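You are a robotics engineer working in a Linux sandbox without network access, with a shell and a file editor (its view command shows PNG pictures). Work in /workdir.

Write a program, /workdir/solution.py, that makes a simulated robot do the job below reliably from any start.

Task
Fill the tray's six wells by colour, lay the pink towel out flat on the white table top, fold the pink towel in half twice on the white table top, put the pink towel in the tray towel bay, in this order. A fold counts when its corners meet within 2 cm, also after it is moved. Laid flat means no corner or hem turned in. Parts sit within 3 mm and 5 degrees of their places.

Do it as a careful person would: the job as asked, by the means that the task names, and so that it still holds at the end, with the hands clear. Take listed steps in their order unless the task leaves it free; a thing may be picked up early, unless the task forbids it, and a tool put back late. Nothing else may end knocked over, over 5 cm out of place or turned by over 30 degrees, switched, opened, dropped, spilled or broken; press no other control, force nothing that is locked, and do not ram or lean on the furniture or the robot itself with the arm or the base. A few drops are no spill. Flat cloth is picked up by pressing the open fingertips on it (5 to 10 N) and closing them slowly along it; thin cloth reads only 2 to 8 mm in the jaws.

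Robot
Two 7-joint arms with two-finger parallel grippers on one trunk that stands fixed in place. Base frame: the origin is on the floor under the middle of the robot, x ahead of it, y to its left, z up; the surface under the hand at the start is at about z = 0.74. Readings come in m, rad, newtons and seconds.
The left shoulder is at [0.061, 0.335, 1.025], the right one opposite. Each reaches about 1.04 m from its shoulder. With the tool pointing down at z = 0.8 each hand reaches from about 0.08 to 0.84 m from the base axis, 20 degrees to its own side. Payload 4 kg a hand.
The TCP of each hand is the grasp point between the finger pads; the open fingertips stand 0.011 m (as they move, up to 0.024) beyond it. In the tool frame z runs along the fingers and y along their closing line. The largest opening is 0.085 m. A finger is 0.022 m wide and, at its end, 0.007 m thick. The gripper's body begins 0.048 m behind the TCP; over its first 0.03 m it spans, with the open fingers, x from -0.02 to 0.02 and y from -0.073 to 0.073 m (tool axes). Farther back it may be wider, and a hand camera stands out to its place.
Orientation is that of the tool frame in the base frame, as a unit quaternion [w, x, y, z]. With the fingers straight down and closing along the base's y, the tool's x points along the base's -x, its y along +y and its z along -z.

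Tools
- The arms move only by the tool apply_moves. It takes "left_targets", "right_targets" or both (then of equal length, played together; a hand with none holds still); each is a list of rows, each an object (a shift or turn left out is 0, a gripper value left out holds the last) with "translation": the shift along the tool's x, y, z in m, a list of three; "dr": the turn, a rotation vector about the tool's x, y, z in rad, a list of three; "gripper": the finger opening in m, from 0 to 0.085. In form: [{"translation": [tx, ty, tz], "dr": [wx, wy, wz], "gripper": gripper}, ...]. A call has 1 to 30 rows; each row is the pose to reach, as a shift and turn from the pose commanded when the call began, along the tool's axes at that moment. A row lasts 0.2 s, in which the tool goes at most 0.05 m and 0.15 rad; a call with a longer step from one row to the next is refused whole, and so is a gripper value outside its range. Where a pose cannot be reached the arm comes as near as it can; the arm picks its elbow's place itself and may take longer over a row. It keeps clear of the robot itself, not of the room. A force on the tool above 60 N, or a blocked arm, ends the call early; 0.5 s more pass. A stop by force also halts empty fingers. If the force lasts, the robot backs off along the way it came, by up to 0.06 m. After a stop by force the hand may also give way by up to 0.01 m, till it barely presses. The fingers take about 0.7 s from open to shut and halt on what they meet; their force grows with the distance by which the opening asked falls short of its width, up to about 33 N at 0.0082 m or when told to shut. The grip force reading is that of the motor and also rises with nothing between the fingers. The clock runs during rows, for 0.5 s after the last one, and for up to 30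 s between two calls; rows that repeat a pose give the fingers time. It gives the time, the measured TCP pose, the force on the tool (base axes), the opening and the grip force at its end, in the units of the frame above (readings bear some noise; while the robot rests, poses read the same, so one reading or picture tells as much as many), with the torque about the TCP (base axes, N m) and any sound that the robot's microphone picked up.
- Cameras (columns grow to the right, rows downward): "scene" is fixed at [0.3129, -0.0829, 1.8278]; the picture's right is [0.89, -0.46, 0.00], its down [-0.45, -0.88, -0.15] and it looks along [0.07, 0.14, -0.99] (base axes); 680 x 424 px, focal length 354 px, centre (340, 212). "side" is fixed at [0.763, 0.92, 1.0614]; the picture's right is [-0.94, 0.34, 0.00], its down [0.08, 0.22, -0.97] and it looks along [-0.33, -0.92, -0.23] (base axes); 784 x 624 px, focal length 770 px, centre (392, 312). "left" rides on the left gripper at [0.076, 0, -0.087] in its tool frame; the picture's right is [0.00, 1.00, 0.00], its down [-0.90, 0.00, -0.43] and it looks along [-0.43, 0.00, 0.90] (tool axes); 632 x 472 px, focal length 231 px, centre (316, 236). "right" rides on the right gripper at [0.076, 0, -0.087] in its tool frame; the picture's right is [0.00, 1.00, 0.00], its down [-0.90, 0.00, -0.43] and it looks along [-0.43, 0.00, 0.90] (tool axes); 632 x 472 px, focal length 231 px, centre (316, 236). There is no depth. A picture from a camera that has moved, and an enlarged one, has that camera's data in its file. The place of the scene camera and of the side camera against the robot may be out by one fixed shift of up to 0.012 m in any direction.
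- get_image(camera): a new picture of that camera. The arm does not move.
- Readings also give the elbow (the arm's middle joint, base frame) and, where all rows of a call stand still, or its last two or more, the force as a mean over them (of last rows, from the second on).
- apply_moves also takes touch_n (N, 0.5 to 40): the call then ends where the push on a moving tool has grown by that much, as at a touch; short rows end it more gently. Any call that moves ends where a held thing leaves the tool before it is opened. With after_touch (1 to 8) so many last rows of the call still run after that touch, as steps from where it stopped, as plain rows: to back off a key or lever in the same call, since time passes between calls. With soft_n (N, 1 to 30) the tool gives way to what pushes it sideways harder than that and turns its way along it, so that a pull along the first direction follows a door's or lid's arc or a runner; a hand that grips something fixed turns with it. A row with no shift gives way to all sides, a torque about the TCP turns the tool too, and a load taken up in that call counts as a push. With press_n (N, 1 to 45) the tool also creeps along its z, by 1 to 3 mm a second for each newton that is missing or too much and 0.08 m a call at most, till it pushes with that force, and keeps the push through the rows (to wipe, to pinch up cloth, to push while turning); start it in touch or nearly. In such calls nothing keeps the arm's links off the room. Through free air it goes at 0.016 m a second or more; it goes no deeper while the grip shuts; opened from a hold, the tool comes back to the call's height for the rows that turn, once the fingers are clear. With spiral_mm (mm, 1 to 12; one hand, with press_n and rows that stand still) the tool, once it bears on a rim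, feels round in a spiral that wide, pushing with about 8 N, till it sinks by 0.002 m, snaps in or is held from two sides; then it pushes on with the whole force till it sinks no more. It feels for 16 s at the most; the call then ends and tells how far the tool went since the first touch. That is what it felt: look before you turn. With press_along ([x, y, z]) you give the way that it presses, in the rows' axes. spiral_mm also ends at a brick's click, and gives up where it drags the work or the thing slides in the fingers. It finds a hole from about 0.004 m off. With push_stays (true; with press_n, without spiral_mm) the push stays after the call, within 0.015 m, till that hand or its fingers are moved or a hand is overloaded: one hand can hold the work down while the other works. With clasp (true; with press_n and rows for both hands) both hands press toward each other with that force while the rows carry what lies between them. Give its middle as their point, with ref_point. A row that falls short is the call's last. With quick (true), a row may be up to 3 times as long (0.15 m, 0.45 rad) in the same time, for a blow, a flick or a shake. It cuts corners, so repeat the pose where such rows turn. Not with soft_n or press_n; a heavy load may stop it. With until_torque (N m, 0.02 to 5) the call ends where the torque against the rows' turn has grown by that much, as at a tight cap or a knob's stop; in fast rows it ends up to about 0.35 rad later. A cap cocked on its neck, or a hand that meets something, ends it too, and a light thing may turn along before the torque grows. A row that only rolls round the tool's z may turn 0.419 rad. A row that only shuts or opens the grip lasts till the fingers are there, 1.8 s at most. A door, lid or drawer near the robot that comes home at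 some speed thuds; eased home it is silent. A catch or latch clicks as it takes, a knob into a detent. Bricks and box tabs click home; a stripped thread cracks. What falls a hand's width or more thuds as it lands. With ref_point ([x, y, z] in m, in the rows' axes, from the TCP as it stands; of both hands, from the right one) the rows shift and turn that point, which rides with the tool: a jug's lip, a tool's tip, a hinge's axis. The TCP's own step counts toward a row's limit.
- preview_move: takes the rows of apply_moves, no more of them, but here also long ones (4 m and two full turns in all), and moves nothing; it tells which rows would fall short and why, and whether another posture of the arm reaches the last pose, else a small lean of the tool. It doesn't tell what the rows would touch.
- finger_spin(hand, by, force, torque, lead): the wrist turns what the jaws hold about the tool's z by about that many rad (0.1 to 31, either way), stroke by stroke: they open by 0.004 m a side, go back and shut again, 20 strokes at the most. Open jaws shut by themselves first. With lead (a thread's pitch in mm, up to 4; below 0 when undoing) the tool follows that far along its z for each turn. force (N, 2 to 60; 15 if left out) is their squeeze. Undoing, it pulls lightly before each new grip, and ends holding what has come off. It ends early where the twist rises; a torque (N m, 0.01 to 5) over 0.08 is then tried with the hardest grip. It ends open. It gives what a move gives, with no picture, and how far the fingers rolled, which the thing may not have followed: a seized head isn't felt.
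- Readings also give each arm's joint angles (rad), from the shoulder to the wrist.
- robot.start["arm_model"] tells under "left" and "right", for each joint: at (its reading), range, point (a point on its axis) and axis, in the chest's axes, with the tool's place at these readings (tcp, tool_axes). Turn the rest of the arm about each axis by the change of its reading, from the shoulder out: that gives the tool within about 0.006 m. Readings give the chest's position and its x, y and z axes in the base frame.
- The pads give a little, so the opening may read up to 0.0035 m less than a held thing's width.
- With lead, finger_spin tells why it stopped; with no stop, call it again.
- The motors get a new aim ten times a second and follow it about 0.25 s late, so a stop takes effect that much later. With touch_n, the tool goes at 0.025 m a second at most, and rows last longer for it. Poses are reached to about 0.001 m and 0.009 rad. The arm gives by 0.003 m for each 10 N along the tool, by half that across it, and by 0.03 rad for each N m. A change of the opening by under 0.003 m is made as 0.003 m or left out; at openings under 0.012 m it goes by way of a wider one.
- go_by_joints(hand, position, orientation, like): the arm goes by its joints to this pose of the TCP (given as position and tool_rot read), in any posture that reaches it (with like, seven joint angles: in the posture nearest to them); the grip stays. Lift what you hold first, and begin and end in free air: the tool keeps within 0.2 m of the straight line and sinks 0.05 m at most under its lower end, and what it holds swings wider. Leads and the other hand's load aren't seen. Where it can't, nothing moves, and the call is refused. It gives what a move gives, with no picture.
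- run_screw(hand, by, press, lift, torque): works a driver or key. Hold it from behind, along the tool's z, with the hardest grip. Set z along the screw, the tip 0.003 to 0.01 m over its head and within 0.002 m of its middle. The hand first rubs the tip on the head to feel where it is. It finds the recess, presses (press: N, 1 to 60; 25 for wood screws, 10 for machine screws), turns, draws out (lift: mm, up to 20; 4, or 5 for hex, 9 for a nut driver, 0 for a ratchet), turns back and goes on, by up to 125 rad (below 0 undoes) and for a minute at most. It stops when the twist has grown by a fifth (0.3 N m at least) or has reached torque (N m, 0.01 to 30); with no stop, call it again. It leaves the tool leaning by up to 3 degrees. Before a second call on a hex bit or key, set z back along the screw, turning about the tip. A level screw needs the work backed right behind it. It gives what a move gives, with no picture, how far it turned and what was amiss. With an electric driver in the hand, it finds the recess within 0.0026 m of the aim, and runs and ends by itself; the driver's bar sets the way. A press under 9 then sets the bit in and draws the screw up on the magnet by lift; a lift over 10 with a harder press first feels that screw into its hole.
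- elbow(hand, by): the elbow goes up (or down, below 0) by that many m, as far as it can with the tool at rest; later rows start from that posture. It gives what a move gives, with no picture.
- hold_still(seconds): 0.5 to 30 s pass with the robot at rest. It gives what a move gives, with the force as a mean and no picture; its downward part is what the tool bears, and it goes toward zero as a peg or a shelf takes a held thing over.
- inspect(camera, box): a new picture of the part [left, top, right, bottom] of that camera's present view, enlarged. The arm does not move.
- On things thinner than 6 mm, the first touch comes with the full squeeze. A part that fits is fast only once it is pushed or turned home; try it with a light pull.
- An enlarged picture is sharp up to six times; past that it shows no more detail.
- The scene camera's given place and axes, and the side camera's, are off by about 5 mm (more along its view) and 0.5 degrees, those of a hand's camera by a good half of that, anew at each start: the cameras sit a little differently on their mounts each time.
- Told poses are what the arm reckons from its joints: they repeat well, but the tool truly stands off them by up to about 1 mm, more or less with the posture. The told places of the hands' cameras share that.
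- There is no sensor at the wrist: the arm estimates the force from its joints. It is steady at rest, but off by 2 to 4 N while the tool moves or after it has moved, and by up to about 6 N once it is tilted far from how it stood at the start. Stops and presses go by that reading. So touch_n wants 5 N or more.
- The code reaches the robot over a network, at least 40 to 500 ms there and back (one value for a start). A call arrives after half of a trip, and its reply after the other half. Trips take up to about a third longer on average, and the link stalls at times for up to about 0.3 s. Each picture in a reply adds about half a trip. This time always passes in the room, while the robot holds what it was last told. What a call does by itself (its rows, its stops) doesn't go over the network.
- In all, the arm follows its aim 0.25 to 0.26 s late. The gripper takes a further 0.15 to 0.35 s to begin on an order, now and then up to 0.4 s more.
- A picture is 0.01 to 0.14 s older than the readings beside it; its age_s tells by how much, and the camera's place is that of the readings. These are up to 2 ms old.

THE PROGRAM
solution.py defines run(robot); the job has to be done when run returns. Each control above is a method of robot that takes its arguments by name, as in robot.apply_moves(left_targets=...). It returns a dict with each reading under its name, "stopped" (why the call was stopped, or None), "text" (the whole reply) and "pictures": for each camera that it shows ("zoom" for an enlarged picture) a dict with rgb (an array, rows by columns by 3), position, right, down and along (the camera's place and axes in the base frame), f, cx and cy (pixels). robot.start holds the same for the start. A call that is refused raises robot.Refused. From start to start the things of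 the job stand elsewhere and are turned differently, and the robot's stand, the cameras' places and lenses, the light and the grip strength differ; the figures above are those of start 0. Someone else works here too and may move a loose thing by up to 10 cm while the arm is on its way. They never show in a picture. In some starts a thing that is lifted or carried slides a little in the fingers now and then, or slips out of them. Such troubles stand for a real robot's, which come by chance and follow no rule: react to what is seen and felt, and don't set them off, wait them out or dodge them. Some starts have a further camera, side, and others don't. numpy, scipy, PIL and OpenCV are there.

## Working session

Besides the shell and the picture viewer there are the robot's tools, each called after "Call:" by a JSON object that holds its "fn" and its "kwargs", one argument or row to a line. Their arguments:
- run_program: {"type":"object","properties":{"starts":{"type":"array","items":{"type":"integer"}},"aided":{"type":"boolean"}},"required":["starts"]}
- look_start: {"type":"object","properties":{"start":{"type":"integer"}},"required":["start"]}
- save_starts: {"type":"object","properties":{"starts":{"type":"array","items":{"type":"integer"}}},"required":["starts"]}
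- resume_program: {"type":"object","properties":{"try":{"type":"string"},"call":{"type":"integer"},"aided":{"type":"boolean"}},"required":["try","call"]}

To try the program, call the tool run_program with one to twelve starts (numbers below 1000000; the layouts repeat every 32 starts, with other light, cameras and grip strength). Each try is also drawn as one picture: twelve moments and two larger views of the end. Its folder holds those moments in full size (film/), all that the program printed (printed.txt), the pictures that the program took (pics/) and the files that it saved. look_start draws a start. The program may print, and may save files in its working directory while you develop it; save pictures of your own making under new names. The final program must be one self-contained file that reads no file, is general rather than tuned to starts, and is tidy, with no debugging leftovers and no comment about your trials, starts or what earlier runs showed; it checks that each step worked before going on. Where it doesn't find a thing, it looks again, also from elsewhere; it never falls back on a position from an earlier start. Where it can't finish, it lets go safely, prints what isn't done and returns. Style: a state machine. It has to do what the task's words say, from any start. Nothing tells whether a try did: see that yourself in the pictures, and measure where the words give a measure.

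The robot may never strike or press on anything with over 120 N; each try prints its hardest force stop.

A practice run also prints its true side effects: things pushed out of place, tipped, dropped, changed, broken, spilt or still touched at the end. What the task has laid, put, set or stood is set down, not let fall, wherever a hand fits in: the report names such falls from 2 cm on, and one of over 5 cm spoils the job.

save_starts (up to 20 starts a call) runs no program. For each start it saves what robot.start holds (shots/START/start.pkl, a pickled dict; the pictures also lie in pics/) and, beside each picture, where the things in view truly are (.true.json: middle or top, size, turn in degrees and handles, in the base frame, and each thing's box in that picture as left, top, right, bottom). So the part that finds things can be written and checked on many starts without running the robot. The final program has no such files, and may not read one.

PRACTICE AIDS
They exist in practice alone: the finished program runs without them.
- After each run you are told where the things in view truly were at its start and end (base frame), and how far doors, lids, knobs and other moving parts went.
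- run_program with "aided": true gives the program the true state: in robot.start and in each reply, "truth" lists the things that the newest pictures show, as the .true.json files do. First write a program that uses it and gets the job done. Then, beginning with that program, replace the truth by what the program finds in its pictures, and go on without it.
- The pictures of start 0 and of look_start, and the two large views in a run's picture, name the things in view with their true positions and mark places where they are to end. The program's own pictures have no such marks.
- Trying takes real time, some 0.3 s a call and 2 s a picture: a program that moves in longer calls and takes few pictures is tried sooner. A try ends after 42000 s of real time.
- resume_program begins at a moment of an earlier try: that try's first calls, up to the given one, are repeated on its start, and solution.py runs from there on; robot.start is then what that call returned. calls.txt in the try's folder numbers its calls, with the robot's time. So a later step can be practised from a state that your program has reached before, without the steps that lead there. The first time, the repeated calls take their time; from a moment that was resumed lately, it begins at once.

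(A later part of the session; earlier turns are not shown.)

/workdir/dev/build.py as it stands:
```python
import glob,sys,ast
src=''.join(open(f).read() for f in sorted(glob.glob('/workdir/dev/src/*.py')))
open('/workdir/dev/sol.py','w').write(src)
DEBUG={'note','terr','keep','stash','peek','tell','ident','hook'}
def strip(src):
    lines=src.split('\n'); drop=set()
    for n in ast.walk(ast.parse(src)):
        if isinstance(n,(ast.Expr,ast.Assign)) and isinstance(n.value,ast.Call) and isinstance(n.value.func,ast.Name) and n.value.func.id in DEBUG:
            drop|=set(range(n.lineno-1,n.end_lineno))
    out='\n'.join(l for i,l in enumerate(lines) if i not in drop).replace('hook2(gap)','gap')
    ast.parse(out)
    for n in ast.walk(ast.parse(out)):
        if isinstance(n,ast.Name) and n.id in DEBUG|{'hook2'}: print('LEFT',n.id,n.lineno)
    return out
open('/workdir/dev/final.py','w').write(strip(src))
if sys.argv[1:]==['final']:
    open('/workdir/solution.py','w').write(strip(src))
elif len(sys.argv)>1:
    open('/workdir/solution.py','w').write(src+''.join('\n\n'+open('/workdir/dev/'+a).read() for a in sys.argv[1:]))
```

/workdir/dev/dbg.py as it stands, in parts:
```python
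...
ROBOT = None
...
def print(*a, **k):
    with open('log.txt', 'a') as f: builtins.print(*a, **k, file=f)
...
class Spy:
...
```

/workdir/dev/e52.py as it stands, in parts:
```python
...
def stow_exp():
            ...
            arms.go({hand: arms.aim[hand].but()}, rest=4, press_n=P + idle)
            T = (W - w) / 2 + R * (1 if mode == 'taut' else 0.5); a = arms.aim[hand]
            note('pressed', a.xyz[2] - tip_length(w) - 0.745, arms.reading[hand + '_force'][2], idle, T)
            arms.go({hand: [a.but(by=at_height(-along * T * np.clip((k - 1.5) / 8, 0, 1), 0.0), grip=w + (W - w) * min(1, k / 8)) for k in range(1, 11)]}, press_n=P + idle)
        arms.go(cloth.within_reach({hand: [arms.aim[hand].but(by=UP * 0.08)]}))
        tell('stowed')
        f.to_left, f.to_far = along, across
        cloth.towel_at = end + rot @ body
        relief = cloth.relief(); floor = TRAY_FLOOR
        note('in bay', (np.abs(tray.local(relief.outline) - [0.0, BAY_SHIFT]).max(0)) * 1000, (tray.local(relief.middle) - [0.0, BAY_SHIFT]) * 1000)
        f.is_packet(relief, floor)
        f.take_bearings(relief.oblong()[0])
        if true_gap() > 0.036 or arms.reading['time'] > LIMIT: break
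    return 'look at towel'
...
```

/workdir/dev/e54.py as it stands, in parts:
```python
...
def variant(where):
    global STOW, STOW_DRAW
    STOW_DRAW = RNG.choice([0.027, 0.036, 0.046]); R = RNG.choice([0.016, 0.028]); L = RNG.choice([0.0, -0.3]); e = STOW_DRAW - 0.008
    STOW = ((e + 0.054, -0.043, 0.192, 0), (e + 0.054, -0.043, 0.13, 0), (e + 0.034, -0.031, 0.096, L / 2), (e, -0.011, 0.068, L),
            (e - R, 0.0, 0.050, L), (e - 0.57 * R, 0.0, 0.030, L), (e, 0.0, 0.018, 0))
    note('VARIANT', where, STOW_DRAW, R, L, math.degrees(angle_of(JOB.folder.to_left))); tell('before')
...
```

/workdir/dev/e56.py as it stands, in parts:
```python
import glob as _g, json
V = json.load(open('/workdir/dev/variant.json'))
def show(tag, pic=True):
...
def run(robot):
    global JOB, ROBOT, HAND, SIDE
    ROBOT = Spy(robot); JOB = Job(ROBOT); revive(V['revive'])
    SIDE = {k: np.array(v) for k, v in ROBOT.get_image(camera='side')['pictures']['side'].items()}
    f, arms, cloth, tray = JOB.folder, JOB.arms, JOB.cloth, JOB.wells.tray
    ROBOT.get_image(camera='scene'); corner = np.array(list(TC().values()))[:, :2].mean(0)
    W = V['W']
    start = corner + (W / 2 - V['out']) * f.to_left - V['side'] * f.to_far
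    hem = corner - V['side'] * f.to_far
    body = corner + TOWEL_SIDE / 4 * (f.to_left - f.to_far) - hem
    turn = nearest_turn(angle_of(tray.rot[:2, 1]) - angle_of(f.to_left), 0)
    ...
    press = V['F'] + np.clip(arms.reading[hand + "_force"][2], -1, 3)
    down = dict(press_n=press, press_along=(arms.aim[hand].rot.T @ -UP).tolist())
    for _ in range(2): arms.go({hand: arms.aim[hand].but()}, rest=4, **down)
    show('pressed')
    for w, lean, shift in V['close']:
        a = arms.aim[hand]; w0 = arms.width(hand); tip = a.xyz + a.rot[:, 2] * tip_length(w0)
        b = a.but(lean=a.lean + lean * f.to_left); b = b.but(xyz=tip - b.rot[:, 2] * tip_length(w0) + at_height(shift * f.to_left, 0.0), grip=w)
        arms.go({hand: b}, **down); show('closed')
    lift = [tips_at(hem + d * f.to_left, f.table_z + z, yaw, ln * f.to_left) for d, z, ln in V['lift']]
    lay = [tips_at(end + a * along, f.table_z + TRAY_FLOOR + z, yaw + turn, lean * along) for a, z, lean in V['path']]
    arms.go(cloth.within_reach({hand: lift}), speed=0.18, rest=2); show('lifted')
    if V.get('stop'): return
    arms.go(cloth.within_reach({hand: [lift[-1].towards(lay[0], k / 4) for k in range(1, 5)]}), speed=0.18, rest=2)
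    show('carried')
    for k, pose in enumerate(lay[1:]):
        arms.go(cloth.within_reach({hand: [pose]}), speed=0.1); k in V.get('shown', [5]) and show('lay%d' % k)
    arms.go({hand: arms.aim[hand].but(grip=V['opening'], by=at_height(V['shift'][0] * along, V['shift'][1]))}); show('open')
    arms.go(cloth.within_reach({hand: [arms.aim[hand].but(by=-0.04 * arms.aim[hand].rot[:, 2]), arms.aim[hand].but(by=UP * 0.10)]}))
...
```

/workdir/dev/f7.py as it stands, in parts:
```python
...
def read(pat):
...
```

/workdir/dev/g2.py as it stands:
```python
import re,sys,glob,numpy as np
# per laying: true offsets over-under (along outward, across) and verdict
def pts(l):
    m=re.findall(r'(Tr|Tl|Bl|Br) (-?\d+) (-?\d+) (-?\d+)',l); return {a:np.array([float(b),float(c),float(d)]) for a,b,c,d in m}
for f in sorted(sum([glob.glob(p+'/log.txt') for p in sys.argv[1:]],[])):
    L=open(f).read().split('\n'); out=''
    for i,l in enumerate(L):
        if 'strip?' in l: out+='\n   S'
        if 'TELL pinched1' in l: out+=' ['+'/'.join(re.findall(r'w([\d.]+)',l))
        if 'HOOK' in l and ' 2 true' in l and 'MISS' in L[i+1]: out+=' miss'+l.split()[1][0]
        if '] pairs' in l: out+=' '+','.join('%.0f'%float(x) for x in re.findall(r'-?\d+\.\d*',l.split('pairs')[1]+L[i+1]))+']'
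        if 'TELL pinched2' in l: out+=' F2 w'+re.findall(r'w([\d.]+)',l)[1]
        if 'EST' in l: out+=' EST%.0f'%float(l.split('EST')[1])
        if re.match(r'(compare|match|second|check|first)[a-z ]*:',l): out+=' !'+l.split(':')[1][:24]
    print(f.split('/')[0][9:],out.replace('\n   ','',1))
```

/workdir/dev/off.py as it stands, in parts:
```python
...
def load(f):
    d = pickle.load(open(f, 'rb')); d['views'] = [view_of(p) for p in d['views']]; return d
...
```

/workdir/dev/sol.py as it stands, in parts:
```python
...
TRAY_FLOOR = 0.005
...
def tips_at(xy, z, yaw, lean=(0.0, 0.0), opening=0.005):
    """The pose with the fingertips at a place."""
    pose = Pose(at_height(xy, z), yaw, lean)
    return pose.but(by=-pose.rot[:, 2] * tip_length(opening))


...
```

View /workdir/dev/m1.png

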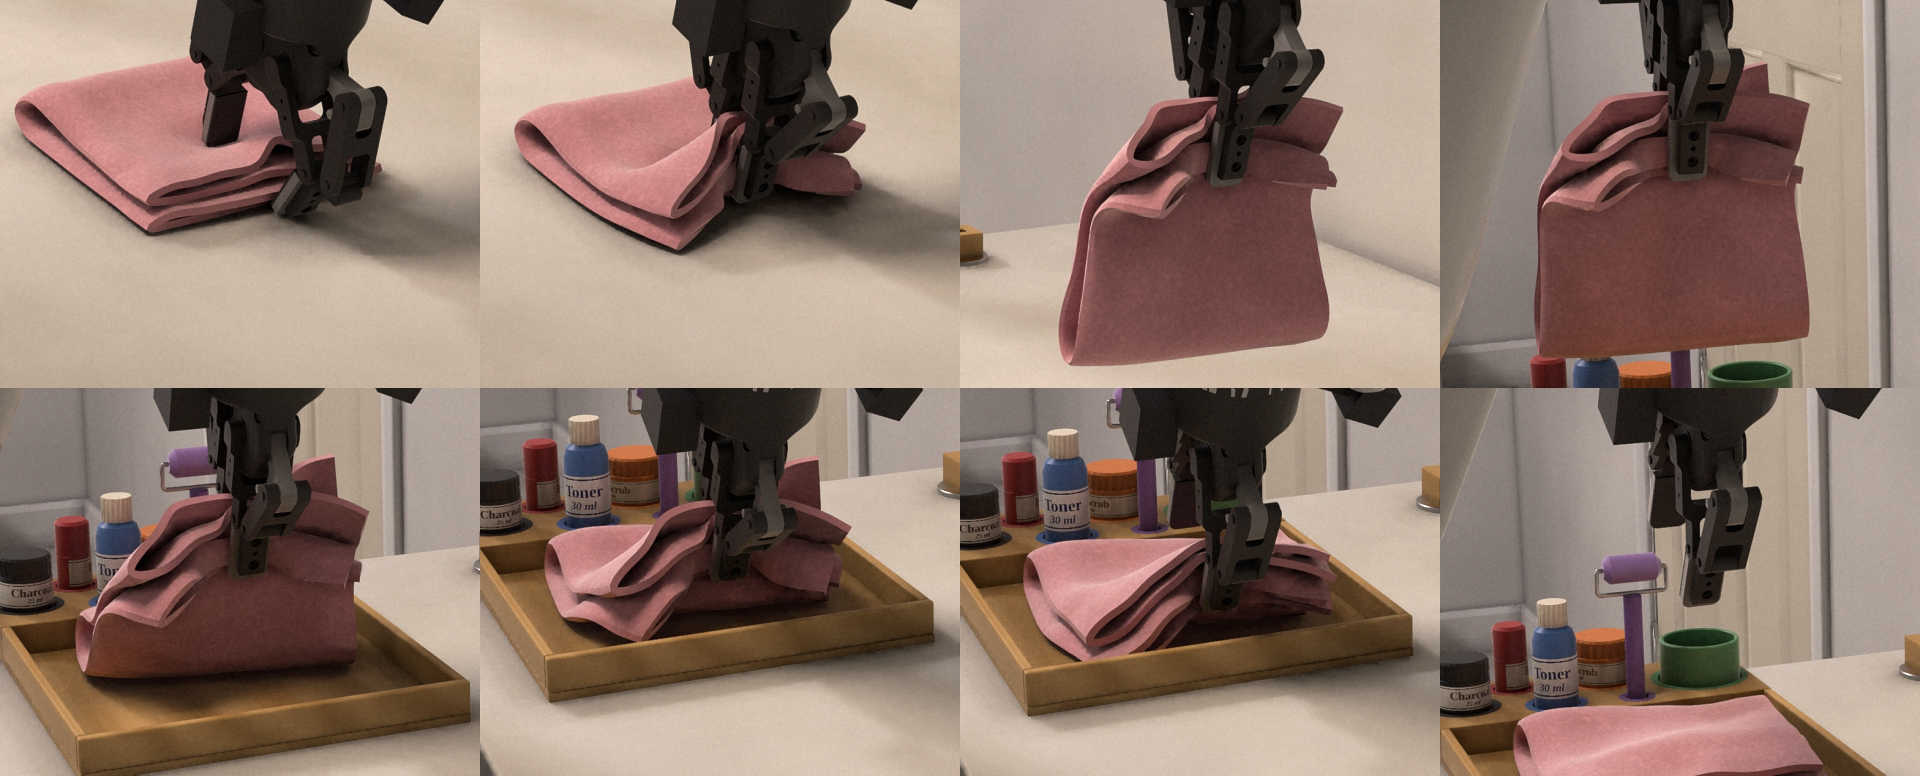

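```bash
cd /workdir/dev; python3 - <<'EOF'
s=open('e56.py').read()
s=s.replace("V = json.load(open('/workdir/dev/variant.json'))","""import os
V = json.load(open('/workdir/dev/variant.json'))
def take_variant():
    n = len(_g.glob('/workdir/runs/[0-9]*_start70')) - V['first']
    V.update(V['queue'][min(n, len(V['queue']) - 1)]); print('VARIANT', n, V['queue'][min(n, len(V['queue']) - 1)])""")
s=s.replace("    ROBOT = Spy(robot);","    take_variant(); ROBOT = Spy(robot);")
s=s.replace("    if pic:","    if pic and V.get('pics'):")
open('e56.py','w').write(s)
EOF
cat > mkv.py <<'EOF'
import json, glob, sys
base = {"revive": "/workdir/runs/078_start70/k16_corner.pkl", "hand": "right", "W": 0.072, "out": 0.016, "side": 0.070, "lean": 0.24, "F": 14, "close": [[0.0, 0, 0]],
 "lift": [[0.035, 0.05, 0.25], [0.08, 0.11, 0.25], [0.13, 0.19, 0.25]],
 "path": [[0.148, 0.19, 0.25], [0.148, 0.125, 0.25], [0.110, 0.092, 0.2], [0.085, 0.07, 0.15], [0.067, 0.048, 0.1], [0.058, 0.032, 0.1]], "shown": [4], "opening": 0.085, "shift": [-0.010, 0.006]}
base['first'] = len(glob.glob('/workdir/runs/[0-9]*_start70')) + 1
base['queue'] = eval(sys.stdin.read())
json.dump(base, open('/workdir/dev/variant.json', 'w'))
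EOF
cat > lastq.sh <<'EOF'
cd /workdir/runs; for d in $(ls -d [0-9]*_start70 | sort | tail -$1); do echo $d; grep -E "^(VARIANT|before|closed|lay4|open|stowed|.*STOP|.*REACH)" $d/log.txt | sed 's/ F \[[^]]*\]//' | cut -c1-190; done; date
EOF
python3 mkv.py <<'EOF'
[{}, {"W": 0.058, "lean": 0.27}, {"path": [[0.148, 0.19, 0.25], [0.148, 0.125, 0.2], [0.110, 0.092, 0.1], [0.085, 0.07, 0.0], [0.067, 0.048, -0.1], [0.058, 0.032, -0.15]]}]
EOF
python3 build.py dbg.py e56.py; cd ..; python3 -c "import solution"
```

```text
(no output)
```

Call:
{"fn": "resume_program", "kwargs": {
  "try": "078_start70",
  "call": 313,
  "aided": true
}}

```text
start 70: the program ran to its end; ended at 600 s after 25 calls; force stops 0; side effects: none; picture: runs/088_start70/film.png
truly, at the start (base frame, m): green mask cup middle [0.497, 0.355, 0.763], turned -88.0 degrees; orange scrub pot middle [0.496, 0.273, 0.765], turned -115.0 degrees; blue toner flask middle [0.565, 0.095, 0.783], turned -26.0 degrees; black charcoal tub middle [0.632, -0.067, 0.766], turned 56.0 degrees; red balm stick middle [0.593, 0.023, 0.771], turned 32.0 degrees; purple face roller middle [0.766, 0.399, 0.796], turned -25.0 degrees; pink towel middle [0.757, 0.215, 0.758], its own corners [[0.773, 0.225, 0.743], [0.871, 0.178, 0.744], [0.646, 0.14, 0.743], [0.733, 0.34, 0.744]], 37% lying open; white table top top [0.558, -0.256, 0.74], turned 90.0 degrees; tray towel bay top [0.34, 0.225, 0.745], turned 90.0 degrees; facial tray middle [0.34, 0.269, 0.752], turned -90.0 degrees; roller holder middle [0.598, 0.394, 0.753], turned -90.0 degrees
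truly, at the end (base frame, m): green mask cup middle [0.415, 0.374, 0.768], turned -88.0 degrees; orange scrub pot middle [0.353, 0.393, 0.77], turned -69.0 degrees; blue toner flask middle [0.311, 0.351, 0.788], turned -26.0 degrees; black charcoal tub middle [0.255, 0.367, 0.771], turned 9.0 degrees; red balm stick middle [0.292, 0.4, 0.776], turned 92.0 degrees; purple face roller middle [0.361, 0.345, 0.801], turned 0.0 degrees; pink towel middle [0.346, 0.213, 0.757], its own corners [[0.419, 0.141, 0.761], [0.407, 0.12, 0.772], [0.415, 0.128, 0.748], [0.418, 0.148, 0.766]], 28% lying open; white table top top [0.558, -0.256, 0.74], turned 90.0 degrees; tray towel bay top [0.34, 0.225, 0.745], turned 90.0 degrees; facial tray middle [0.34, 0.269, 0.752], turned -90.0 degrees; roller holder middle [0.598, 0.394, 0.753], turned -90.0 degrees
```

Call:
{"fn": "resume_program", "kwargs": {
  "try": "078_start70",
  "call": 313,
  "aided": true
}}

```text
start 70: the program ran to its end; ended at 599 s after 25 calls; force stops 0; side effects: none; picture: runs/089_start70/film.png
truly, at the start (base frame, m): green mask cup middle [0.497, 0.355, 0.763], turned -88.0 degrees; orange scrub pot middle [0.496, 0.273, 0.765], turned -115.0 degrees; blue toner flask middle [0.565, 0.095, 0.783], turned -26.0 degrees; black charcoal tub middle [0.632, -0.067, 0.766], turned 56.0 degrees; red balm stick middle [0.593, 0.023, 0.771], turned 32.0 degrees; purple face roller middle [0.766, 0.399, 0.796], turned -25.0 degrees; pink towel middle [0.757, 0.215, 0.758], its own corners [[0.773, 0.225, 0.743], [0.871, 0.178, 0.744], [0.646, 0.14, 0.743], [0.733, 0.34, 0.744]], 37% lying open; white table top top [0.558, -0.256, 0.74], turned 90.0 degrees; tray towel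 bay top [0.34, 0.225, 0.745], turned 90.0 degrees; facial tray middle [0.34, 0.269, 0.752], turned -90.0 degrees; roller holder middle [0.598, 0.394, 0.753], turned -90.0 degrees
truly, at the end (base frame, m): green mask cup middle [0.415, 0.374, 0.768], turned -88.0 degrees; orange scrub pot middle [0.353, 0.393, 0.77], turned -69.0 degrees; blue toner flask middle [0.311, 0.351, 0.788], turned -26.0 degrees; black charcoal tub middle [0.255, 0.367, 0.771], turned 9.0 degrees; red balm stick middle [0.292, 0.4, 0.776], turned 92.0 degrees; purple face roller middle [0.361, 0.345, 0.801], turned 0.0 degrees; pink towel middle [0.339, 0.231, 0.759], its own corners [[0.417, 0.163, 0.75], [0.395, 0.135, 0.75], [0.381, 0.145, 0.748], [0.417, 0.169, 0.757]], 27% lying open; white table top top [0.558, -0.256, 0.74], turned 90.0 degrees; tray towel bay top [0.34, 0.225, 0.745], turned 90.0 degrees; facial tray middle [0.34, 0.269, 0.752], turned -90.0 degrees; roller holder middle [0.598, 0.394, 0.753], turned -90.0 degrees
```

Call:
{"fn": "resume_program", "kwargs": {
  "try": "078_start70",
  "call": 313,
  "aided": true
}}

```text
start 70: the program ran to its end; ended at 600 s after 25 calls; force stops 0; side effects: none; picture: runs/090_start70/film.png
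truly, at the start (base frame, m): green mask cup middle [0.497, 0.355, 0.763], turned -88.0 degrees; orange scrub pot middle [0.496, 0.273, 0.765], turned -115.0 degrees; blue toner flask middle [0.565, 0.095, 0.783], turned -26.0 degrees; black charcoal tub middle [0.632, -0.067, 0.766], turned 56.0 degrees; red balm stick middle [0.593, 0.023, 0.771], turned 32.0 degrees; purple face roller middle [0.766, 0.399, 0.796], turned -25.0 degrees; pink towel middle [0.757, 0.215, 0.758], its own corners [[0.773, 0.225, 0.743], [0.871, 0.178, 0.744], [0.646, 0.14, 0.743], [0.733, 0.34, 0.744]], 37% lying open; white table top top [0.558, -0.256, 0.74], turned 90.0 degrees; tray towel bay top [0.34, 0.225, 0.745], turned 90.0 degrees; facial tray middle [0.34, 0.269, 0.752], turned -90.0 degrees; roller holder middle [0.598, 0.394, 0.753], turned -90.0 degrees
truly, at the end (base frame, m): green mask cup middle [0.415, 0.374, 0.768], turned -88.0 degrees; orange scrub pot middle [0.353, 0.393, 0.77], turned -69.0 degrees; blue toner flask middle [0.311, 0.351, 0.788], turned -26.0 degrees; black charcoal tub middle [0.255, 0.367, 0.771], turned 9.0 degrees; red balm stick middle [0.292, 0.4, 0.776], turned 92.0 degrees; purple face roller middle [0.361, 0.345, 0.801], turned 0.0 degrees; pink towel middle [0.346, 0.217, 0.757], its own corners [[0.419, 0.144, 0.76], [0.404, 0.121, 0.771], [0.413, 0.13, 0.748], [0.418, 0.152, 0.766]], 28% lying open; white table top top [0.558, -0.256, 0.74], turned 90.0 degrees; tray towel bay top [0.34, 0.225, 0.745], turned 90.0 degrees; facial tray middle [0.34, 0.269, 0.752], turned -90.0 degrees; roller holder middle [0.598, 0.394, 0.753], turned -90.0 degrees
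```

```bash
bash /workdir/dev/lastq.sh 3
```

```text
088_start70
VARIANT 0 {}
before   tip [189, -466, 67] Br 72,-21,-1 Tr 66,-33,8 Tl 73,-20,10 Bl 67,-18,16 gap 15 w72.0 roller 0 top 28 0.27 box [[101, -342], [104, -494], [256, -500], [257, -336]]
closed   tip [193, -464, 2] Br 58,-38,4 Tr 45,-46,6 Tl 64,-31,35 Bl 58,-5,57 gap 43 w18.8 roller 0 top 57 0.22 box [[105, -362], [122, -510], [252, -502], [258, -355]]
lay4     tip [8, -63, 33] Br 59,-35,36 Tr 46,-43,36 Tl 69,-14,75 Bl 59,20,83 gap 65 w14.0 roller 0 top 84 0.21 box [[-62, -102], [67, -99], [82, 26], [-75, 29]]
open     tip [8, -74, 51] Br 63,-65,3 Tr 55,-73,27 Tl 67,-52,16 Bl 66,-45,21 gap 30 w85.2 roller 0 top 35 0.28 box [[-84, -128], [63, -147], [81, 21], [-76, 25]]
stowed   tip [8, -74, 151] Br 63,-64,3 Tr 55,-72,27 Tl 67,-51,16 Bl 66,-44,21 gap 30 w85.2 roller 0 top 35 0.28 box [[-84, -128], [63, -147], [81, 21], [-76, 25]]
089_start70
VARIANT 1 {'W': 0.058, 'lean': 0.27}
before   tip [189, -474, 66] Br 73,-14,-1 Tr 67,-26,8 Tl 74,-13,10 Bl 68,-11,16 gap 15 w58.0 roller 0 top 28 0.27 box [[101, -342], [104, -494], [256, -500], [257, -336]]
closed   tip [192, -470, 3] Br 50,-26,-2 Tr 42,-39,0 Tl 62,-28,28 Bl 57,-18,40 gap 26 w13.2 roller 0 top 41 0.23 box [[104, -356], [115, -507], [254, -498], [260, -352]]
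lay4     tip [8, -64, 32] Br 36,-47,21 Tr 37,-41,40 Tl 68,-1,65 Bl 61,10,71 gap 63 w9.6 roller 0 top 72 0.23 box [[-86, 39], [-51, -108], [44, -111], [73, 41]]
open     tip [8, -75, 52] Br 29,-47,3 Tr 43,-57,5 Tl 65,-29,5 Bl 65,-23,12 gap 43 w84.8 roller 0 top 38 0.27 box [[-86, 40], [-81, -112], [51, -132], [73, 40]]
stowed   tip [8, -75, 151] Br 29,-47,3 Tr 43,-57,5 Tl 65,-29,5 Bl 65,-23,12 gap 43 w84.8 roller 0 top 38 0.27 box [[-86, 40], [-81, -112], [51, -132], [73, 40]]
090_start70
VARIANT 2 {'path': [[0.148, 0.19, 0.25], [0.148, 0.125, 0.2], [0.11, 0.092, 0.1], [0.085, 0.07, 0.0], [0.067, 0.048, -0.1], [0.058, 0.032, -0.15]]}
before   tip [189, -465, 67] Br 72,-22,-1 Tr 66,-34,8 Tl 73,-21,10 Bl 67,-19,16 gap 15 w72.0 roller 0 top 28 0.27 box [[101, -342], [104, -494], [256, -500], [257, -336]]
closed   tip [194, -464, 2] Br 59,-38,4 Tr 46,-45,6 Tl 65,-30,36 Bl 59,-5,57 gap 42 w18.4 roller 0 top 57 0.22 box [[106, -362], [123, -510], [253, -503], [258, -355]]
lay4     tip [8, -63, 32] Br 56,-36,46 Tr 42,-42,49 Tl 70,-4,76 Bl 60,33,76 gap 78 w13.6 roller 0 top 77 0.21 box [[-54, -112], [64, -100], [84, 27], [-74, 31]]
open     tip [8, -71, 52] Br 61,-65,3 Tr 52,-74,26 Tl 67,-51,15 Bl 66,-43,21 gap 34 w85.2 roller 0 top 35 0.28 box [[-84, -123], [60, -146], [84, 24], [-74, 30]]
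stowed   tip [8, -71, 151] Br 61,-66,3 Tr 52,-75,26 Tl 67,-52,15 Bl 66,-44,21 gap 34 w85.2 roller 0 top 35 0.28 box [[-84, -123], [60, -146], [84, 24], [-74, 30]]
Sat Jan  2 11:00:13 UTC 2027
```

```bash
cd /workdir/dev; python3 - <<'EOF'
s=open('e56.py').read()
s=s.replace("    lift = [tips_at(hem","    floor = TRAY_FLOOR\n    if V.get('table'): end, along, turn, floor = hem, f.to_left, 0.0, 0.0\n    lift = [tips_at(hem")
s=s.replace("f.table_z + TRAY_FLOOR + z, yaw + turn, lean * along) for a, z, lean","f.table_z + floor + z, yaw + turn, lean * along) for a, z, lean")
open('e56.py','w').write(s)
EOF
python3 mkv.py <<'EOF'
[{"table": 1, "lift": [[0.022, 0.025, 0.24]], "path": [[0.022, 0.028, 0.24]]},
 {"table": 1, "W": 0.085, "lean": 0.2},
 {"table": 1, "path": [[0.11, 0.19, 0.9], [0.11, 0.11, 0.9], [0.085, 0.08, 0.9], [0.06, 0.055, 0.9], [0.045, 0.035, 0.7], [0.035, 0.025, 0.3]]},
 {"table": 1, "path": [[0.148, 0.19, 0.25], [0.148, 0.12, 0.25], [0.085, 0.085, 0.25], [0.05, 0.055, 0.25], [0.025, 0.025, 0.25], [0.005, 0.014, 0.25]], "shift": [-0.01, 0.02]}]
EOF
python3 build.py dbg.py e56.py; cd ..; python3 -c "import solution"
```

```text
(no output)
```

Call:
{"fn": "resume_program", "kwargs": {
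  "try": "078_start70",
  "call": 313,
  "aided": true
}}

```text
start 70: the program ran to its end; ended at 589 s after 19 calls; force stops 0; side effects: none; picture: runs/091_start70/film.png
truly, at the start (base frame, m): green mask cup middle [0.497, 0.355, 0.763], turned -88.0 degrees; orange scrub pot middle [0.496, 0.273, 0.765], turned -115.0 degrees; blue toner flask middle [0.565, 0.095, 0.783], turned -26.0 degrees; black charcoal tub middle [0.632, -0.067, 0.766], turned 56.0 degrees; red balm stick middle [0.593, 0.023, 0.771], turned 32.0 degrees; purple face roller middle [0.766, 0.399, 0.796], turned -25.0 degrees; pink towel middle [0.757, 0.215, 0.758], its own corners [[0.773, 0.225, 0.743], [0.871, 0.178, 0.744], [0.646, 0.14, 0.743], [0.733, 0.34, 0.744]], 37% lying open; white table top top [0.558, -0.256, 0.74], turned 90.0 degrees; tray towel bay top [0.34, 0.225, 0.745], turned 90.0 degrees; facial tray middle [0.34, 0.269, 0.752], turned -90.0 degrees; roller holder middle [0.598, 0.394, 0.753], turned -90.0 degrees
truly, at the end (base frame, m): green mask cup middle [0.415, 0.374, 0.768], turned -88.0 degrees; orange scrub pot middle [0.353, 0.393, 0.77], turned -69.0 degrees; blue toner flask middle [0.311, 0.351, 0.788], turned -26.0 degrees; black charcoal tub middle [0.255, 0.367, 0.771], turned 9.0 degrees; red balm stick middle [0.292, 0.4, 0.776], turned 92.0 degrees; purple face roller middle [0.361, 0.345, 0.801], turned 0.0 degrees; pink towel middle [0.529, -0.184, 0.752], its own corners [[0.603, -0.258, 0.755], [0.596, -0.271, 0.75], [0.604, -0.258, 0.744], [0.602, -0.255, 0.761]], 25% lying open; white table top top [0.558, -0.256, 0.74], turned 90.0 degrees; tray towel bay top [0.34, 0.225, 0.745], turned 90.0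 degrees; facial tray middle [0.34, 0.269, 0.752], turned -90.0 degrees; roller holder middle [0.598, 0.394, 0.753], turned -90.0 degrees
```

Call:
{"fn": "resume_program", "kwargs": {
  "try": "078_start70",
  "call": 313,
  "aided": true
}}

```text
start 70: the program ran to its end; ended at 597 s after 25 calls; force stops 0; side effects: none; picture: runs/092_start70/film.png
truly, at the start (base frame, m): green mask cup middle [0.497, 0.355, 0.763], turned -88.0 degrees; orange scrub pot middle [0.496, 0.273, 0.765], turned -115.0 degrees; blue toner flask middle [0.565, 0.095, 0.783], turned -26.0 degrees; black charcoal tub middle [0.632, -0.067, 0.766], turned 56.0 degrees; red balm stick middle [0.593, 0.023, 0.771], turned 32.0 degrees; purple face roller middle [0.766, 0.399, 0.796], turned -25.0 degrees; pink towel middle [0.757, 0.215, 0.758], its own corners [[0.773, 0.225, 0.743], [0.871, 0.178, 0.744], [0.646, 0.14, 0.743], [0.733, 0.34, 0.744]], 37% lying open; white table top top [0.558, -0.256, 0.74], turned 90.0 degrees; tray towel bay top [0.34, 0.225, 0.745], turned 90.0 degrees; facial tray middle [0.34, 0.269, 0.752], turned -90.0 degrees; roller holder middle [0.598, 0.394, 0.753], turned -90.0 degrees
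truly, at the end (base frame, m): green mask cup middle [0.415, 0.374, 0.768], turned -88.0 degrees; orange scrub pot middle [0.353, 0.393, 0.77], turned -69.0 degrees; blue toner flask middle [0.311, 0.351, 0.788], turned -26.0 degrees; black charcoal tub middle [0.255, 0.367, 0.771], turned 9.0 degrees; red balm stick middle [0.292, 0.4, 0.776], turned 92.0 degrees; purple face roller middle [0.361, 0.345, 0.801], turned 0.0 degrees; pink towel middle [0.527, -0.163, 0.752], its own corners [[0.603, -0.231, 0.754], [0.589, -0.262, 0.751], [0.596, -0.248, 0.744], [0.603, -0.221, 0.759]], 28% lying open; white table top top [0.558, -0.256, 0.74], turned 90.0 degrees; tray towel bay top [0.34, 0.225, 0.745], turned 90.0 degrees; facial tray middle [0.34, 0.269, 0.752], turned -90.0 degrees; roller holder middle [0.598, 0.394, 0.753], turned -90.0 degrees
```

Call:
{"fn": "resume_program", "kwargs": {
  "try": "078_start70",
  "call": 313,
  "aided": true
}}

```text
start 70: the program ran to its end; ended at 599 s after 25 calls; force stops 0; side effects: none; picture: runs/093_start70/film.png
truly, at the start (base frame, m): green mask cup middle [0.497, 0.355, 0.763], turned -88.0 degrees; orange scrub pot middle [0.496, 0.273, 0.765], turned -115.0 degrees; blue toner flask middle [0.565, 0.095, 0.783], turned -26.0 degrees; black charcoal tub middle [0.632, -0.067, 0.766], turned 56.0 degrees; red balm stick middle [0.593, 0.023, 0.771], turned 32.0 degrees; purple face roller middle [0.766, 0.399, 0.796], turned -25.0 degrees; pink towel middle [0.757, 0.215, 0.758], its own corners [[0.773, 0.225, 0.743], [0.871, 0.178, 0.744], [0.646, 0.14, 0.743], [0.733, 0.34, 0.744]], 37% lying open; white table top top [0.558, -0.256, 0.74], turned 90.0 degrees;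 tray towel bay top [0.34, 0.225, 0.745], turned 90.0 degrees; facial tray middle [0.34, 0.269, 0.752], turned -90.0 degrees; roller holder middle [0.598, 0.394, 0.753], turned -90.0 degrees
truly, at the end (base frame, m): green mask cup middle [0.415, 0.374, 0.768], turned -88.0 degrees; orange scrub pot middle [0.353, 0.393, 0.77], turned -69.0 degrees; blue toner flask middle [0.311, 0.351, 0.788], turned -26.0 degrees; black charcoal tub middle [0.255, 0.367, 0.771], turned 9.0 degrees; red balm stick middle [0.292, 0.4, 0.776], turned 92.0 degrees; purple face roller middle [0.361, 0.345, 0.801], turned 0.0 degrees; pink towel middle [0.533, -0.169, 0.753], its own corners [[0.601, -0.251, 0.755], [0.598, -0.253, 0.75], [0.605, -0.243, 0.743], [0.597, -0.246, 0.761]], 26% lying open; white table top top [0.558, -0.256, 0.74], turned 90.0 degrees; tray towel bay top [0.34, 0.225, 0.745], turned 90.0 degrees; facial tray middle [0.34, 0.269, 0.752], turned -90.0 degrees; roller holder middle [0.598, 0.394, 0.753], turned -90.0 degrees
```

Call:
{"fn": "resume_program", "kwargs": {
  "try": "078_start70",
  "call": 313,
  "aided": true
}}

```text
start 70: the program ran to its end; ended at 598 s after 25 calls; force stops 0; side effects: none; picture: runs/094_start70/film.png
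truly, at the start (base frame, m): green mask cup middle [0.497, 0.355, 0.763], turned -88.0 degrees; orange scrub pot middle [0.496, 0.273, 0.765], turned -115.0 degrees; blue toner flask middle [0.565, 0.095, 0.783], turned -26.0 degrees; black charcoal tub middle [0.632, -0.067, 0.766], turned 56.0 degrees; red balm stick middle [0.593, 0.023, 0.771], turned 32.0 degrees; purple face roller middle [0.766, 0.399, 0.796], turned -25.0 degrees; pink towel middle [0.757, 0.215, 0.758], its own corners [[0.773, 0.225, 0.743], [0.871, 0.178, 0.744], [0.646, 0.14, 0.743], [0.733, 0.34, 0.744]], 37% lying open; white table top top [0.558, -0.256, 0.74], turned 90.0 degrees; tray towel bay top [0.34, 0.225, 0.745], turned 90.0 degrees; facial tray middle [0.34, 0.269, 0.752], turned -90.0 degrees; roller holder middle [0.598, 0.394, 0.753], turned -90.0 degrees
truly, at the end (base frame, m): green mask cup middle [0.415, 0.374, 0.768], turned -88.0 degrees; orange scrub pot middle [0.353, 0.393, 0.77], turned -69.0 degrees; blue toner flask middle [0.311, 0.351, 0.788], turned -26.0 degrees; black charcoal tub middle [0.255, 0.367, 0.771], turned 9.0 degrees; red balm stick middle [0.292, 0.4, 0.776], turned 92.0 degrees; purple face roller middle [0.361, 0.345, 0.801], turned 0.0 degrees; pink towel middle [0.531, -0.195, 0.752], its own corners [[0.601, -0.273, 0.754], [0.595, -0.285, 0.749], [0.605, -0.269, 0.743], [0.6, -0.27, 0.76]], 26% lying open; white table top top [0.558, -0.256, 0.74], turned 90.0 degrees; tray towel bay top [0.34, 0.225, 0.745], turned 90.0 degrees; facial tray middle [0.34, 0.269, 0.752], turned -90.0 degrees; roller holder middle [0.598, 0.394, 0.753], turned -90.0 degrees
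```

```bash
bash /workdir/dev/lastq.sh 4 | grep -v "^before\|^open\|^VAR"
```

```text
091_start70
closed   tip [194, -465, 2] Br 58,-38,3 Tr 46,-46,5 Tl 65,-31,35 Bl 59,-5,56 gap 43 w19.2 roller 0 top 56 0.22 box [[106, -363], [123, -511], [252, -503], [258, -355]]
stowed   tip [190, -480, 141] Br 69,-45,-1 Tr 61,-58,5 Tl 68,-45,10 Bl 67,-42,16 gap 17 w85.2 roller 0 top 28 0.25 box [[103, -525], [252, -538], [262, -373], [106, -374]]
092_start70
closed   tip [194, -453, 0] Br 52,-45,-2 Tr 43,-50,1 Tl 59,-46,25 Bl 55,-37,43 gap 18 w33.6 roller 0 top 61 0.21 box [[107, -361], [131, -504], [253, -499], [257, -353]]
lay4     tip [191, -430, 27] Br 34,-39,29 Tr 36,-48,35 Tl 60,-34,72 Bl 65,13,89 gap 68 w14.8 roller 0 top 90 0.19 box [[106, -352], [133, -478], [251, -465], [261, -351]]
stowed   tip [191, -442, 146] Br 61,-72,-1 Tr 54,-86,6 Tl 68,-55,9 Bl 68,-45,14 gap 43 w85.2 roller 0 top 29 0.28 box [[102, -507], [245, -529], [261, -349], [105, -352]]
093_start70
closed   tip [194, -463, 2] Br 57,-40,4 Tr 44,-47,6 Tl 63,-33,36 Bl 59,-8,56 gap 42 w19.2 roller 0 top 56 0.22 box [[106, -361], [122, -510], [251, -503], [258, -355]]
lay4     tip [191, -453, 20] Br 58,-32,5 Tr 40,-44,13 Tl 57,-41,52 Bl 55,-1,77 gap 46 w14.4 roller 0 top 78 0.22 box [[112, -482], [248, -495], [273, -362], [118, -341]]
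stowed   tip [190, -467, 139] Br 71,-42,-2 Tr 64,-52,5 Tl 67,-50,10 Bl 63,-45,16 gap 12 w84.8 roller 0 top 29 0.26 box [[104, -505], [254, -520], [271, -365], [115, -352]]
094_start70
closed   tip [193, -464, 2] Br 58,-39,4 Tr 45,-46,6 Tl 65,-31,36 Bl 60,-8,56 gap 41 w18.8 roller 0 top 56 0.22 box [[105, -362], [123, -510], [251, -503], [258, -355]]
lay4     tip [191, -483, 10] Br 55,-39,4 Tr 41,-46,7 Tl 65,-32,46 Bl 58,2,66 gap 52 w14.4 roller 0 top 66 0.23 box [[119, -521], [256, -516], [266, -379], [111, -371]]
stowed   tip [190, -496, 142] Br 71,-39,-2 Tr 61,-55,4 Tl 67,-43,9 Bl 66,-40,15 gap 19 w84.8 roller 0 top 28 0.26 box [[104, -531], [251, -552], [266, -387], [110, -381]]
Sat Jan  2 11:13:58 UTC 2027
```

```bash
cd /workdir; grep -v "^\[" runs/093_start70/log.txt | sed 's/ F \[[^]]*\]//' | cut -c1-190 | sed -n 3,9p; cd runs; python3 ../dev/g2.py '078_*' | cut -c1-210 | head -70
```

```text
before   tip [189, -467, 66] Br 73,-21,-1 Tr 67,-33,8 Tl 74,-20,10 Bl 68,-18,16 gap 15 w72.0 roller 0 top 28 0.27 box [[101, -342], [104, -494], [256, -500], [257, -336]]
pressed  tip [192, -471, -2] Br 71,-19,-1 Tr 64,-30,8 Tl 71,-18,10 Bl 65,-16,16 gap 14 w76.0 roller 0 top 28 0.27 box [[102, -345], [104, -494], [256, -501], [257, -338]]
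closed   tip [194, -463, 2] Br 57,-40,4 Tr 44,-47,6 Tl 63,-33,36 Bl 59,-8,56 gap 42 w19.2 roller 0 top 56 0.22 box [[106, -361], [122, -510], [251, -503], [258, -355]]
lifted   tip [192, -359, 174] Br 59,-36,172 Tr 46,-44,173 Tl 67,-27,210 Bl 58,18,228 gap 64 w14.8 roller 0 top 229 0.1 box [[120, -397], [251, -395], [263, -339], [113, -326]]
carried  tip [192, -379, 185] Br 57,-27,161 Tr 45,-34,158 Tl 62,-47,191 Bl 59,-30,228 gap 21 w14.4 roller 0 top 231 0.13 box [[119, -418], [255, -426], [270, -351], [122, -328]]
lay4     tip [191, -453, 20] Br 58,-32,5 Tr 40,-44,13 Tl 57,-41,52 Bl 55,-1,77 gap 46 w14.4 roller 0 top 78 0.22 box [[112, -482], [248, -495], [273, -362], [118, -341]]
open     tip [190, -468, 38] Br 70,-43,-2 Tr 61,-51,14 Tl 65,-49,18 Bl 61,-44,25 gap 12 w84.8 roller 0 top 40 0.26 box [[106, -506], [255, -517], [271, -365], [115, -352]]
68 S [2.4/2.8 4,11,13,-8] [2.4/2.8 6,7,9,-9] F2 w5.6 missl [4.1/3.2 [2.8/3.2 11,5,9,-2] F2 w5.6 [2.4/3.2 10,-2,15,-13] [2.4/2.8 12,0,12,-10] ! the first fold's corner
   S [0.0/2.8 [0.0/2.8 [4.1/3.2 [4.1/2.8 [2.8/3.6 4,14,10,-9] [2.8/3.6 10,-16,5,-6] ! the first fold's corner
   S [3.2/2.8 7,6,4,-2] F2 w7.1 [2.8/2.4 8,4,12,-19] [2.8/2.8 [3.2/2.8 10,4,7,-10] F2 w8.0 EST19 ! the second fold's corne
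   S [2.8/2.4 3,7,9,-3] F2 w8.8 EST12 EST15 ! the purple part does no
   S [0.0/2.4 [4.1/3.2 [3.6/3.2 5,6,10,-13] [3.2/3.6 6,5,2,-0] F2 w8.0 EST16 EST19 ! the purple part does no ! the purple part does no ! the purple part does no ! the purple part does no
   S [2.8/2.8 4,10,9,-7] F2 w8.0 EST20 ! the second fold's corne
   S [2.8/2.4 11,-3,12,-2] F2 w6.4 [4.3/2.8 [4.8/2.8 [4.8/2.4 [1.5/2.0 [4.1/0.0 ! the first fold's corner
   S [2.4/3.2 [2.8/2.8 9,2,10,-20] [2.8/3.2 6,9,5,-7] F2 w8.0 EST17 EST15
69 S [3.3/2.6 8,3,10,-12] [3.3/4.0 [3.3/5.0 [3.3/5.6 [3.3/1.7 9,5,14,-29] [2.6/2.0 ! the first fold's corner
   S [3.3/2.6 9,1,9,-11] [2.6/5.0 [2.6/5.0 [2.6/4.0 8,-0,11,-16] [3.3/4.3 [4.0/2.3 ! the first fold's corner
   S [4.0/3.6 missl 0,-16,9,-6] [7.9/3.6 [4.0/3.6 4,8,11,-7] F2 w9.6 EST15 ! the towel does not lie 
   S [4.0/4.3 4,6,4,-7] F2 w8.3 EST19 ! the second fold's corne
   S [3.3/2.6 11,4,14,-8] [4.0/3.3 13,4,8,-4] F2 w8.3 EST12 EST11 ! the purple part does no
   S [3.6/3.3 0,10,10,-5] [3.6/3.6 4,1,10,-9] F2 w6.9 [3.3/3.6 7,-2,8,-7] F2 w8.3 EST17 EST16
70 S [3.2/3.6 4,10,12,-5] F2 w10.4 EST15 EST13
71 S [3.1/2.8 missl 18,-1,8,4] [0.0/2.5 missl [3.6/2.5 missl [0.0/3.9 missl [4.5/3.9 missl [2.0/3.6 missl ! the first fold's corner
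   S [2.8/3.1 1,3,13,-13] [2.8/3.6 11,-1,4,-2] F2 w7.6 EST16 EST15
72 S [2.7/2.7 6,8,11,-8] F2 w8.6 ! the second fold has gon
   S [3.5/3.9 7,9,10,-10] F2 w8.6 EST14 EST15
73 S [3.6/4.8 1,10,6,-9] [3.2/3.2 4,3,9,-8] F2 w8.0 EST14 EST16
74 S [3.5/2.8 missl 8,-6,10,-9] F2 w8.4 ! the second fold has gon
   S [3.2/2.4 9,4,4,-4] F2 w8.0 EST17 EST19 ! the towel's corners no 
   S [3.5/0.0 [3.5/0.0 [3.5/0.0 [3.5/3.8 9,11,6,11] [3.2/3.8 9,11,11,15] [3.5/3.8 6,13,9,9] ! the first fold's corner
   S missr [3.5/2.8 1,19,10,-2] [0.0/2.8 [3.8/2.8 7,7,9,-4] F2 w8.4 ! the second fold has gon
   S [3.2/2.4 6,8,11,-4] F2 w9.1 EST26 ! the second fold's corne
   S [3.5/2.8 8,9,12,-13] [3.5/2.4 [3.2/3.2 [3.2/2.4 missr 14,3,9,-2] F2 w10.1 EST17 EST17 ! the purple part does no
   S [3.2/2.4 13,7,8,3] [3.5/2.4 10,5,2,4] F2 w10.1 EST17 EST19 ! the purple part does no
75 S missr [2.5/2.5 8,3,11,-14] [2.9/2.9 7,3,9,-10] F2 w7.6 EST15 EST15
76 S [2.8/3.2 7,6,11,-5] F2 w7.6 EST14 EST16 ! the purple part does no ! the green part does not
   S [3.2/3.6 13,3,4,-2] F2 w6.0 [3.6/4.4 [3.2/2.8 12,4,12,-13] [3.2/5.2 [3.6/4.4 [3.6/4.4 ! the first fold's corner
   S [0.0/3.2 [3.6/3.2 5,10,13,-8] [4.0/3.6 4,10,13,-5] F2 w6.8 [4.0/3.2 6,9,14,-6] [4.4/3.2 9,11,9,1] F2 w4.4 [4.0/3.2 5,9,16,-6] ! the first fold's corner
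   S [3.2/3.2 16,6,-4,-6] [3.2/3.2 10,8,15,-9] [3.2/3.2 14,6,5,-1] [3.2/3.6 [3.2/2.8 13,8,15,-19] [3.6/6.0 ! the first fold's corner
   S [2.4/4.0 3,12,12,-7] [2.8/4.4 7,2,8,-4] F2 w4.4 [2.4/3.6 [2.8/4.4 [3.6/2.8 [2.8/2.8 11,0,18,-12] ! the first fold's corner
   S [3.2/3.6 4,15,15,-7] [3.2/4.0 7,5,2,-7] F2 w8.4 EST14 EST14 ! the purple part does no ! the purple part does no
77 S [2.3/2.3 9,3,8,-8] F2 w7.2 [2.9/3.5 [2.3/3.5 [2.9/3.2 10,8,14,-24] [2.3/4.3 [2.9/2.0 14,5,10,-17] ! the first fold's corner
   S [3.2/2.9 4,6,6,-3] F2 w8.1 EST18 ! the second fold's corne
   S [2.3/2.3 7,12,13,-15] [2.3/2.9 9,11,9,-7] F2 w7.5 EST19 ! the second fold's corne
   S [3.2/0.0 [2.3/0.0 [2.9/4.1 8,2,11,-2] F2 w8.4 EST16 ! a corner of the towel i
   S [2.9/2.9 10,2,8,-3] F2 w9.3 EST20 ! the second fold's corne
   S [2.3/4.1 -1,9,7,-10] [2.3/2.9 5,4,6,-7] F2 w8.4 EST17 EST18
78 S [3.2/2.5 8,6,6,-6] F2 w8.5 EST20 ! the second fold's corne
   S [3.2/2.7 2,1,8,-15] [2.7/2.7 7,4,6,-7] F2 w8.5 EST21 ! the second fold's corne
   S [3.2/2.7 5,2,7,-1] F2 w8.8 ! the second fold has gon
   S [2.7/2.7 10,3,14,-1] F2 w8.8 ! the second fold has gon
   S [3.5/2.5 8,8,7,-3] F2 w8.8 ! the second fold has gon
   S [2.7/2.7 3,9,8,-9] F2 w4.7 [2.7/2.7 7,1,11,-13] [2.7/2.7 10,4,11,-6] F2 w8.5 EST26 ! the second fold's corne
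   S [3.5/0.0 [4.0/0.0 [5.5/4.5 missr [3.5/4.0 9,-3,6,8] F2 w8.0 ! the second fold has gon
   S [2.7/2.7 6,3,6,-4] F2 w8.0 EST14 EST14 ! the purple part does no ! the purple part does no ! the purple part does no
   S [3.5/2.7 5,9,8,-7] F2 w8.8 EST18 EST20 ! the towel's corners no 
   S [2.7/2.7 7,2,8,-3] F2 w8.0 EST19 ! the second fold's corne
   S [3.5/2.7 4,7,6,-8] F2 w9.5 EST28 ! the second fold's corne
   S [2.7/2.5 4,10,12,-6] F2 w9.2 EST19 ! the second fold's corne
   S [3.5/2.7 2,10,7,-0] [2.5/3.2 7,2,10,-12] [2.7/2.5 6,3,12,-6] F2 w8.5
79 S [3.2/3.5 9,6,5,-1] F2 w8.5 EST13 EST14 ! the green part does not
   S [2.7/2.7 7,3,5,-12] F2 w6.5 [2.5/4.5 [2.7/4.5 [2.7/0.0 [2.7/4.5 [2.7/3.5 11,6,17,-26] ! the first fold's corner
   S [4.0/2.7 7,-7,7,-0] F2 w9.2 EST22 ! the second fold's corne
   S [3.2/3.2 6,2,8,-20] [3.2/7.5 [3.2/6.5 missl [3.5/5.5 [3.2/2.7 [3.2/2.5 ! the first fold's corner
   S [4.0/2.5 6,7,4,-0] F2 w8.8 ! the second fold has gon
   S [3.5/2.5 6,4,4,-4] F2 w8.5 EST21 ! the second fold's corne
   S [3.2/3.2 2,8,7,-5] F2 w8.0 EST11 EST15
```

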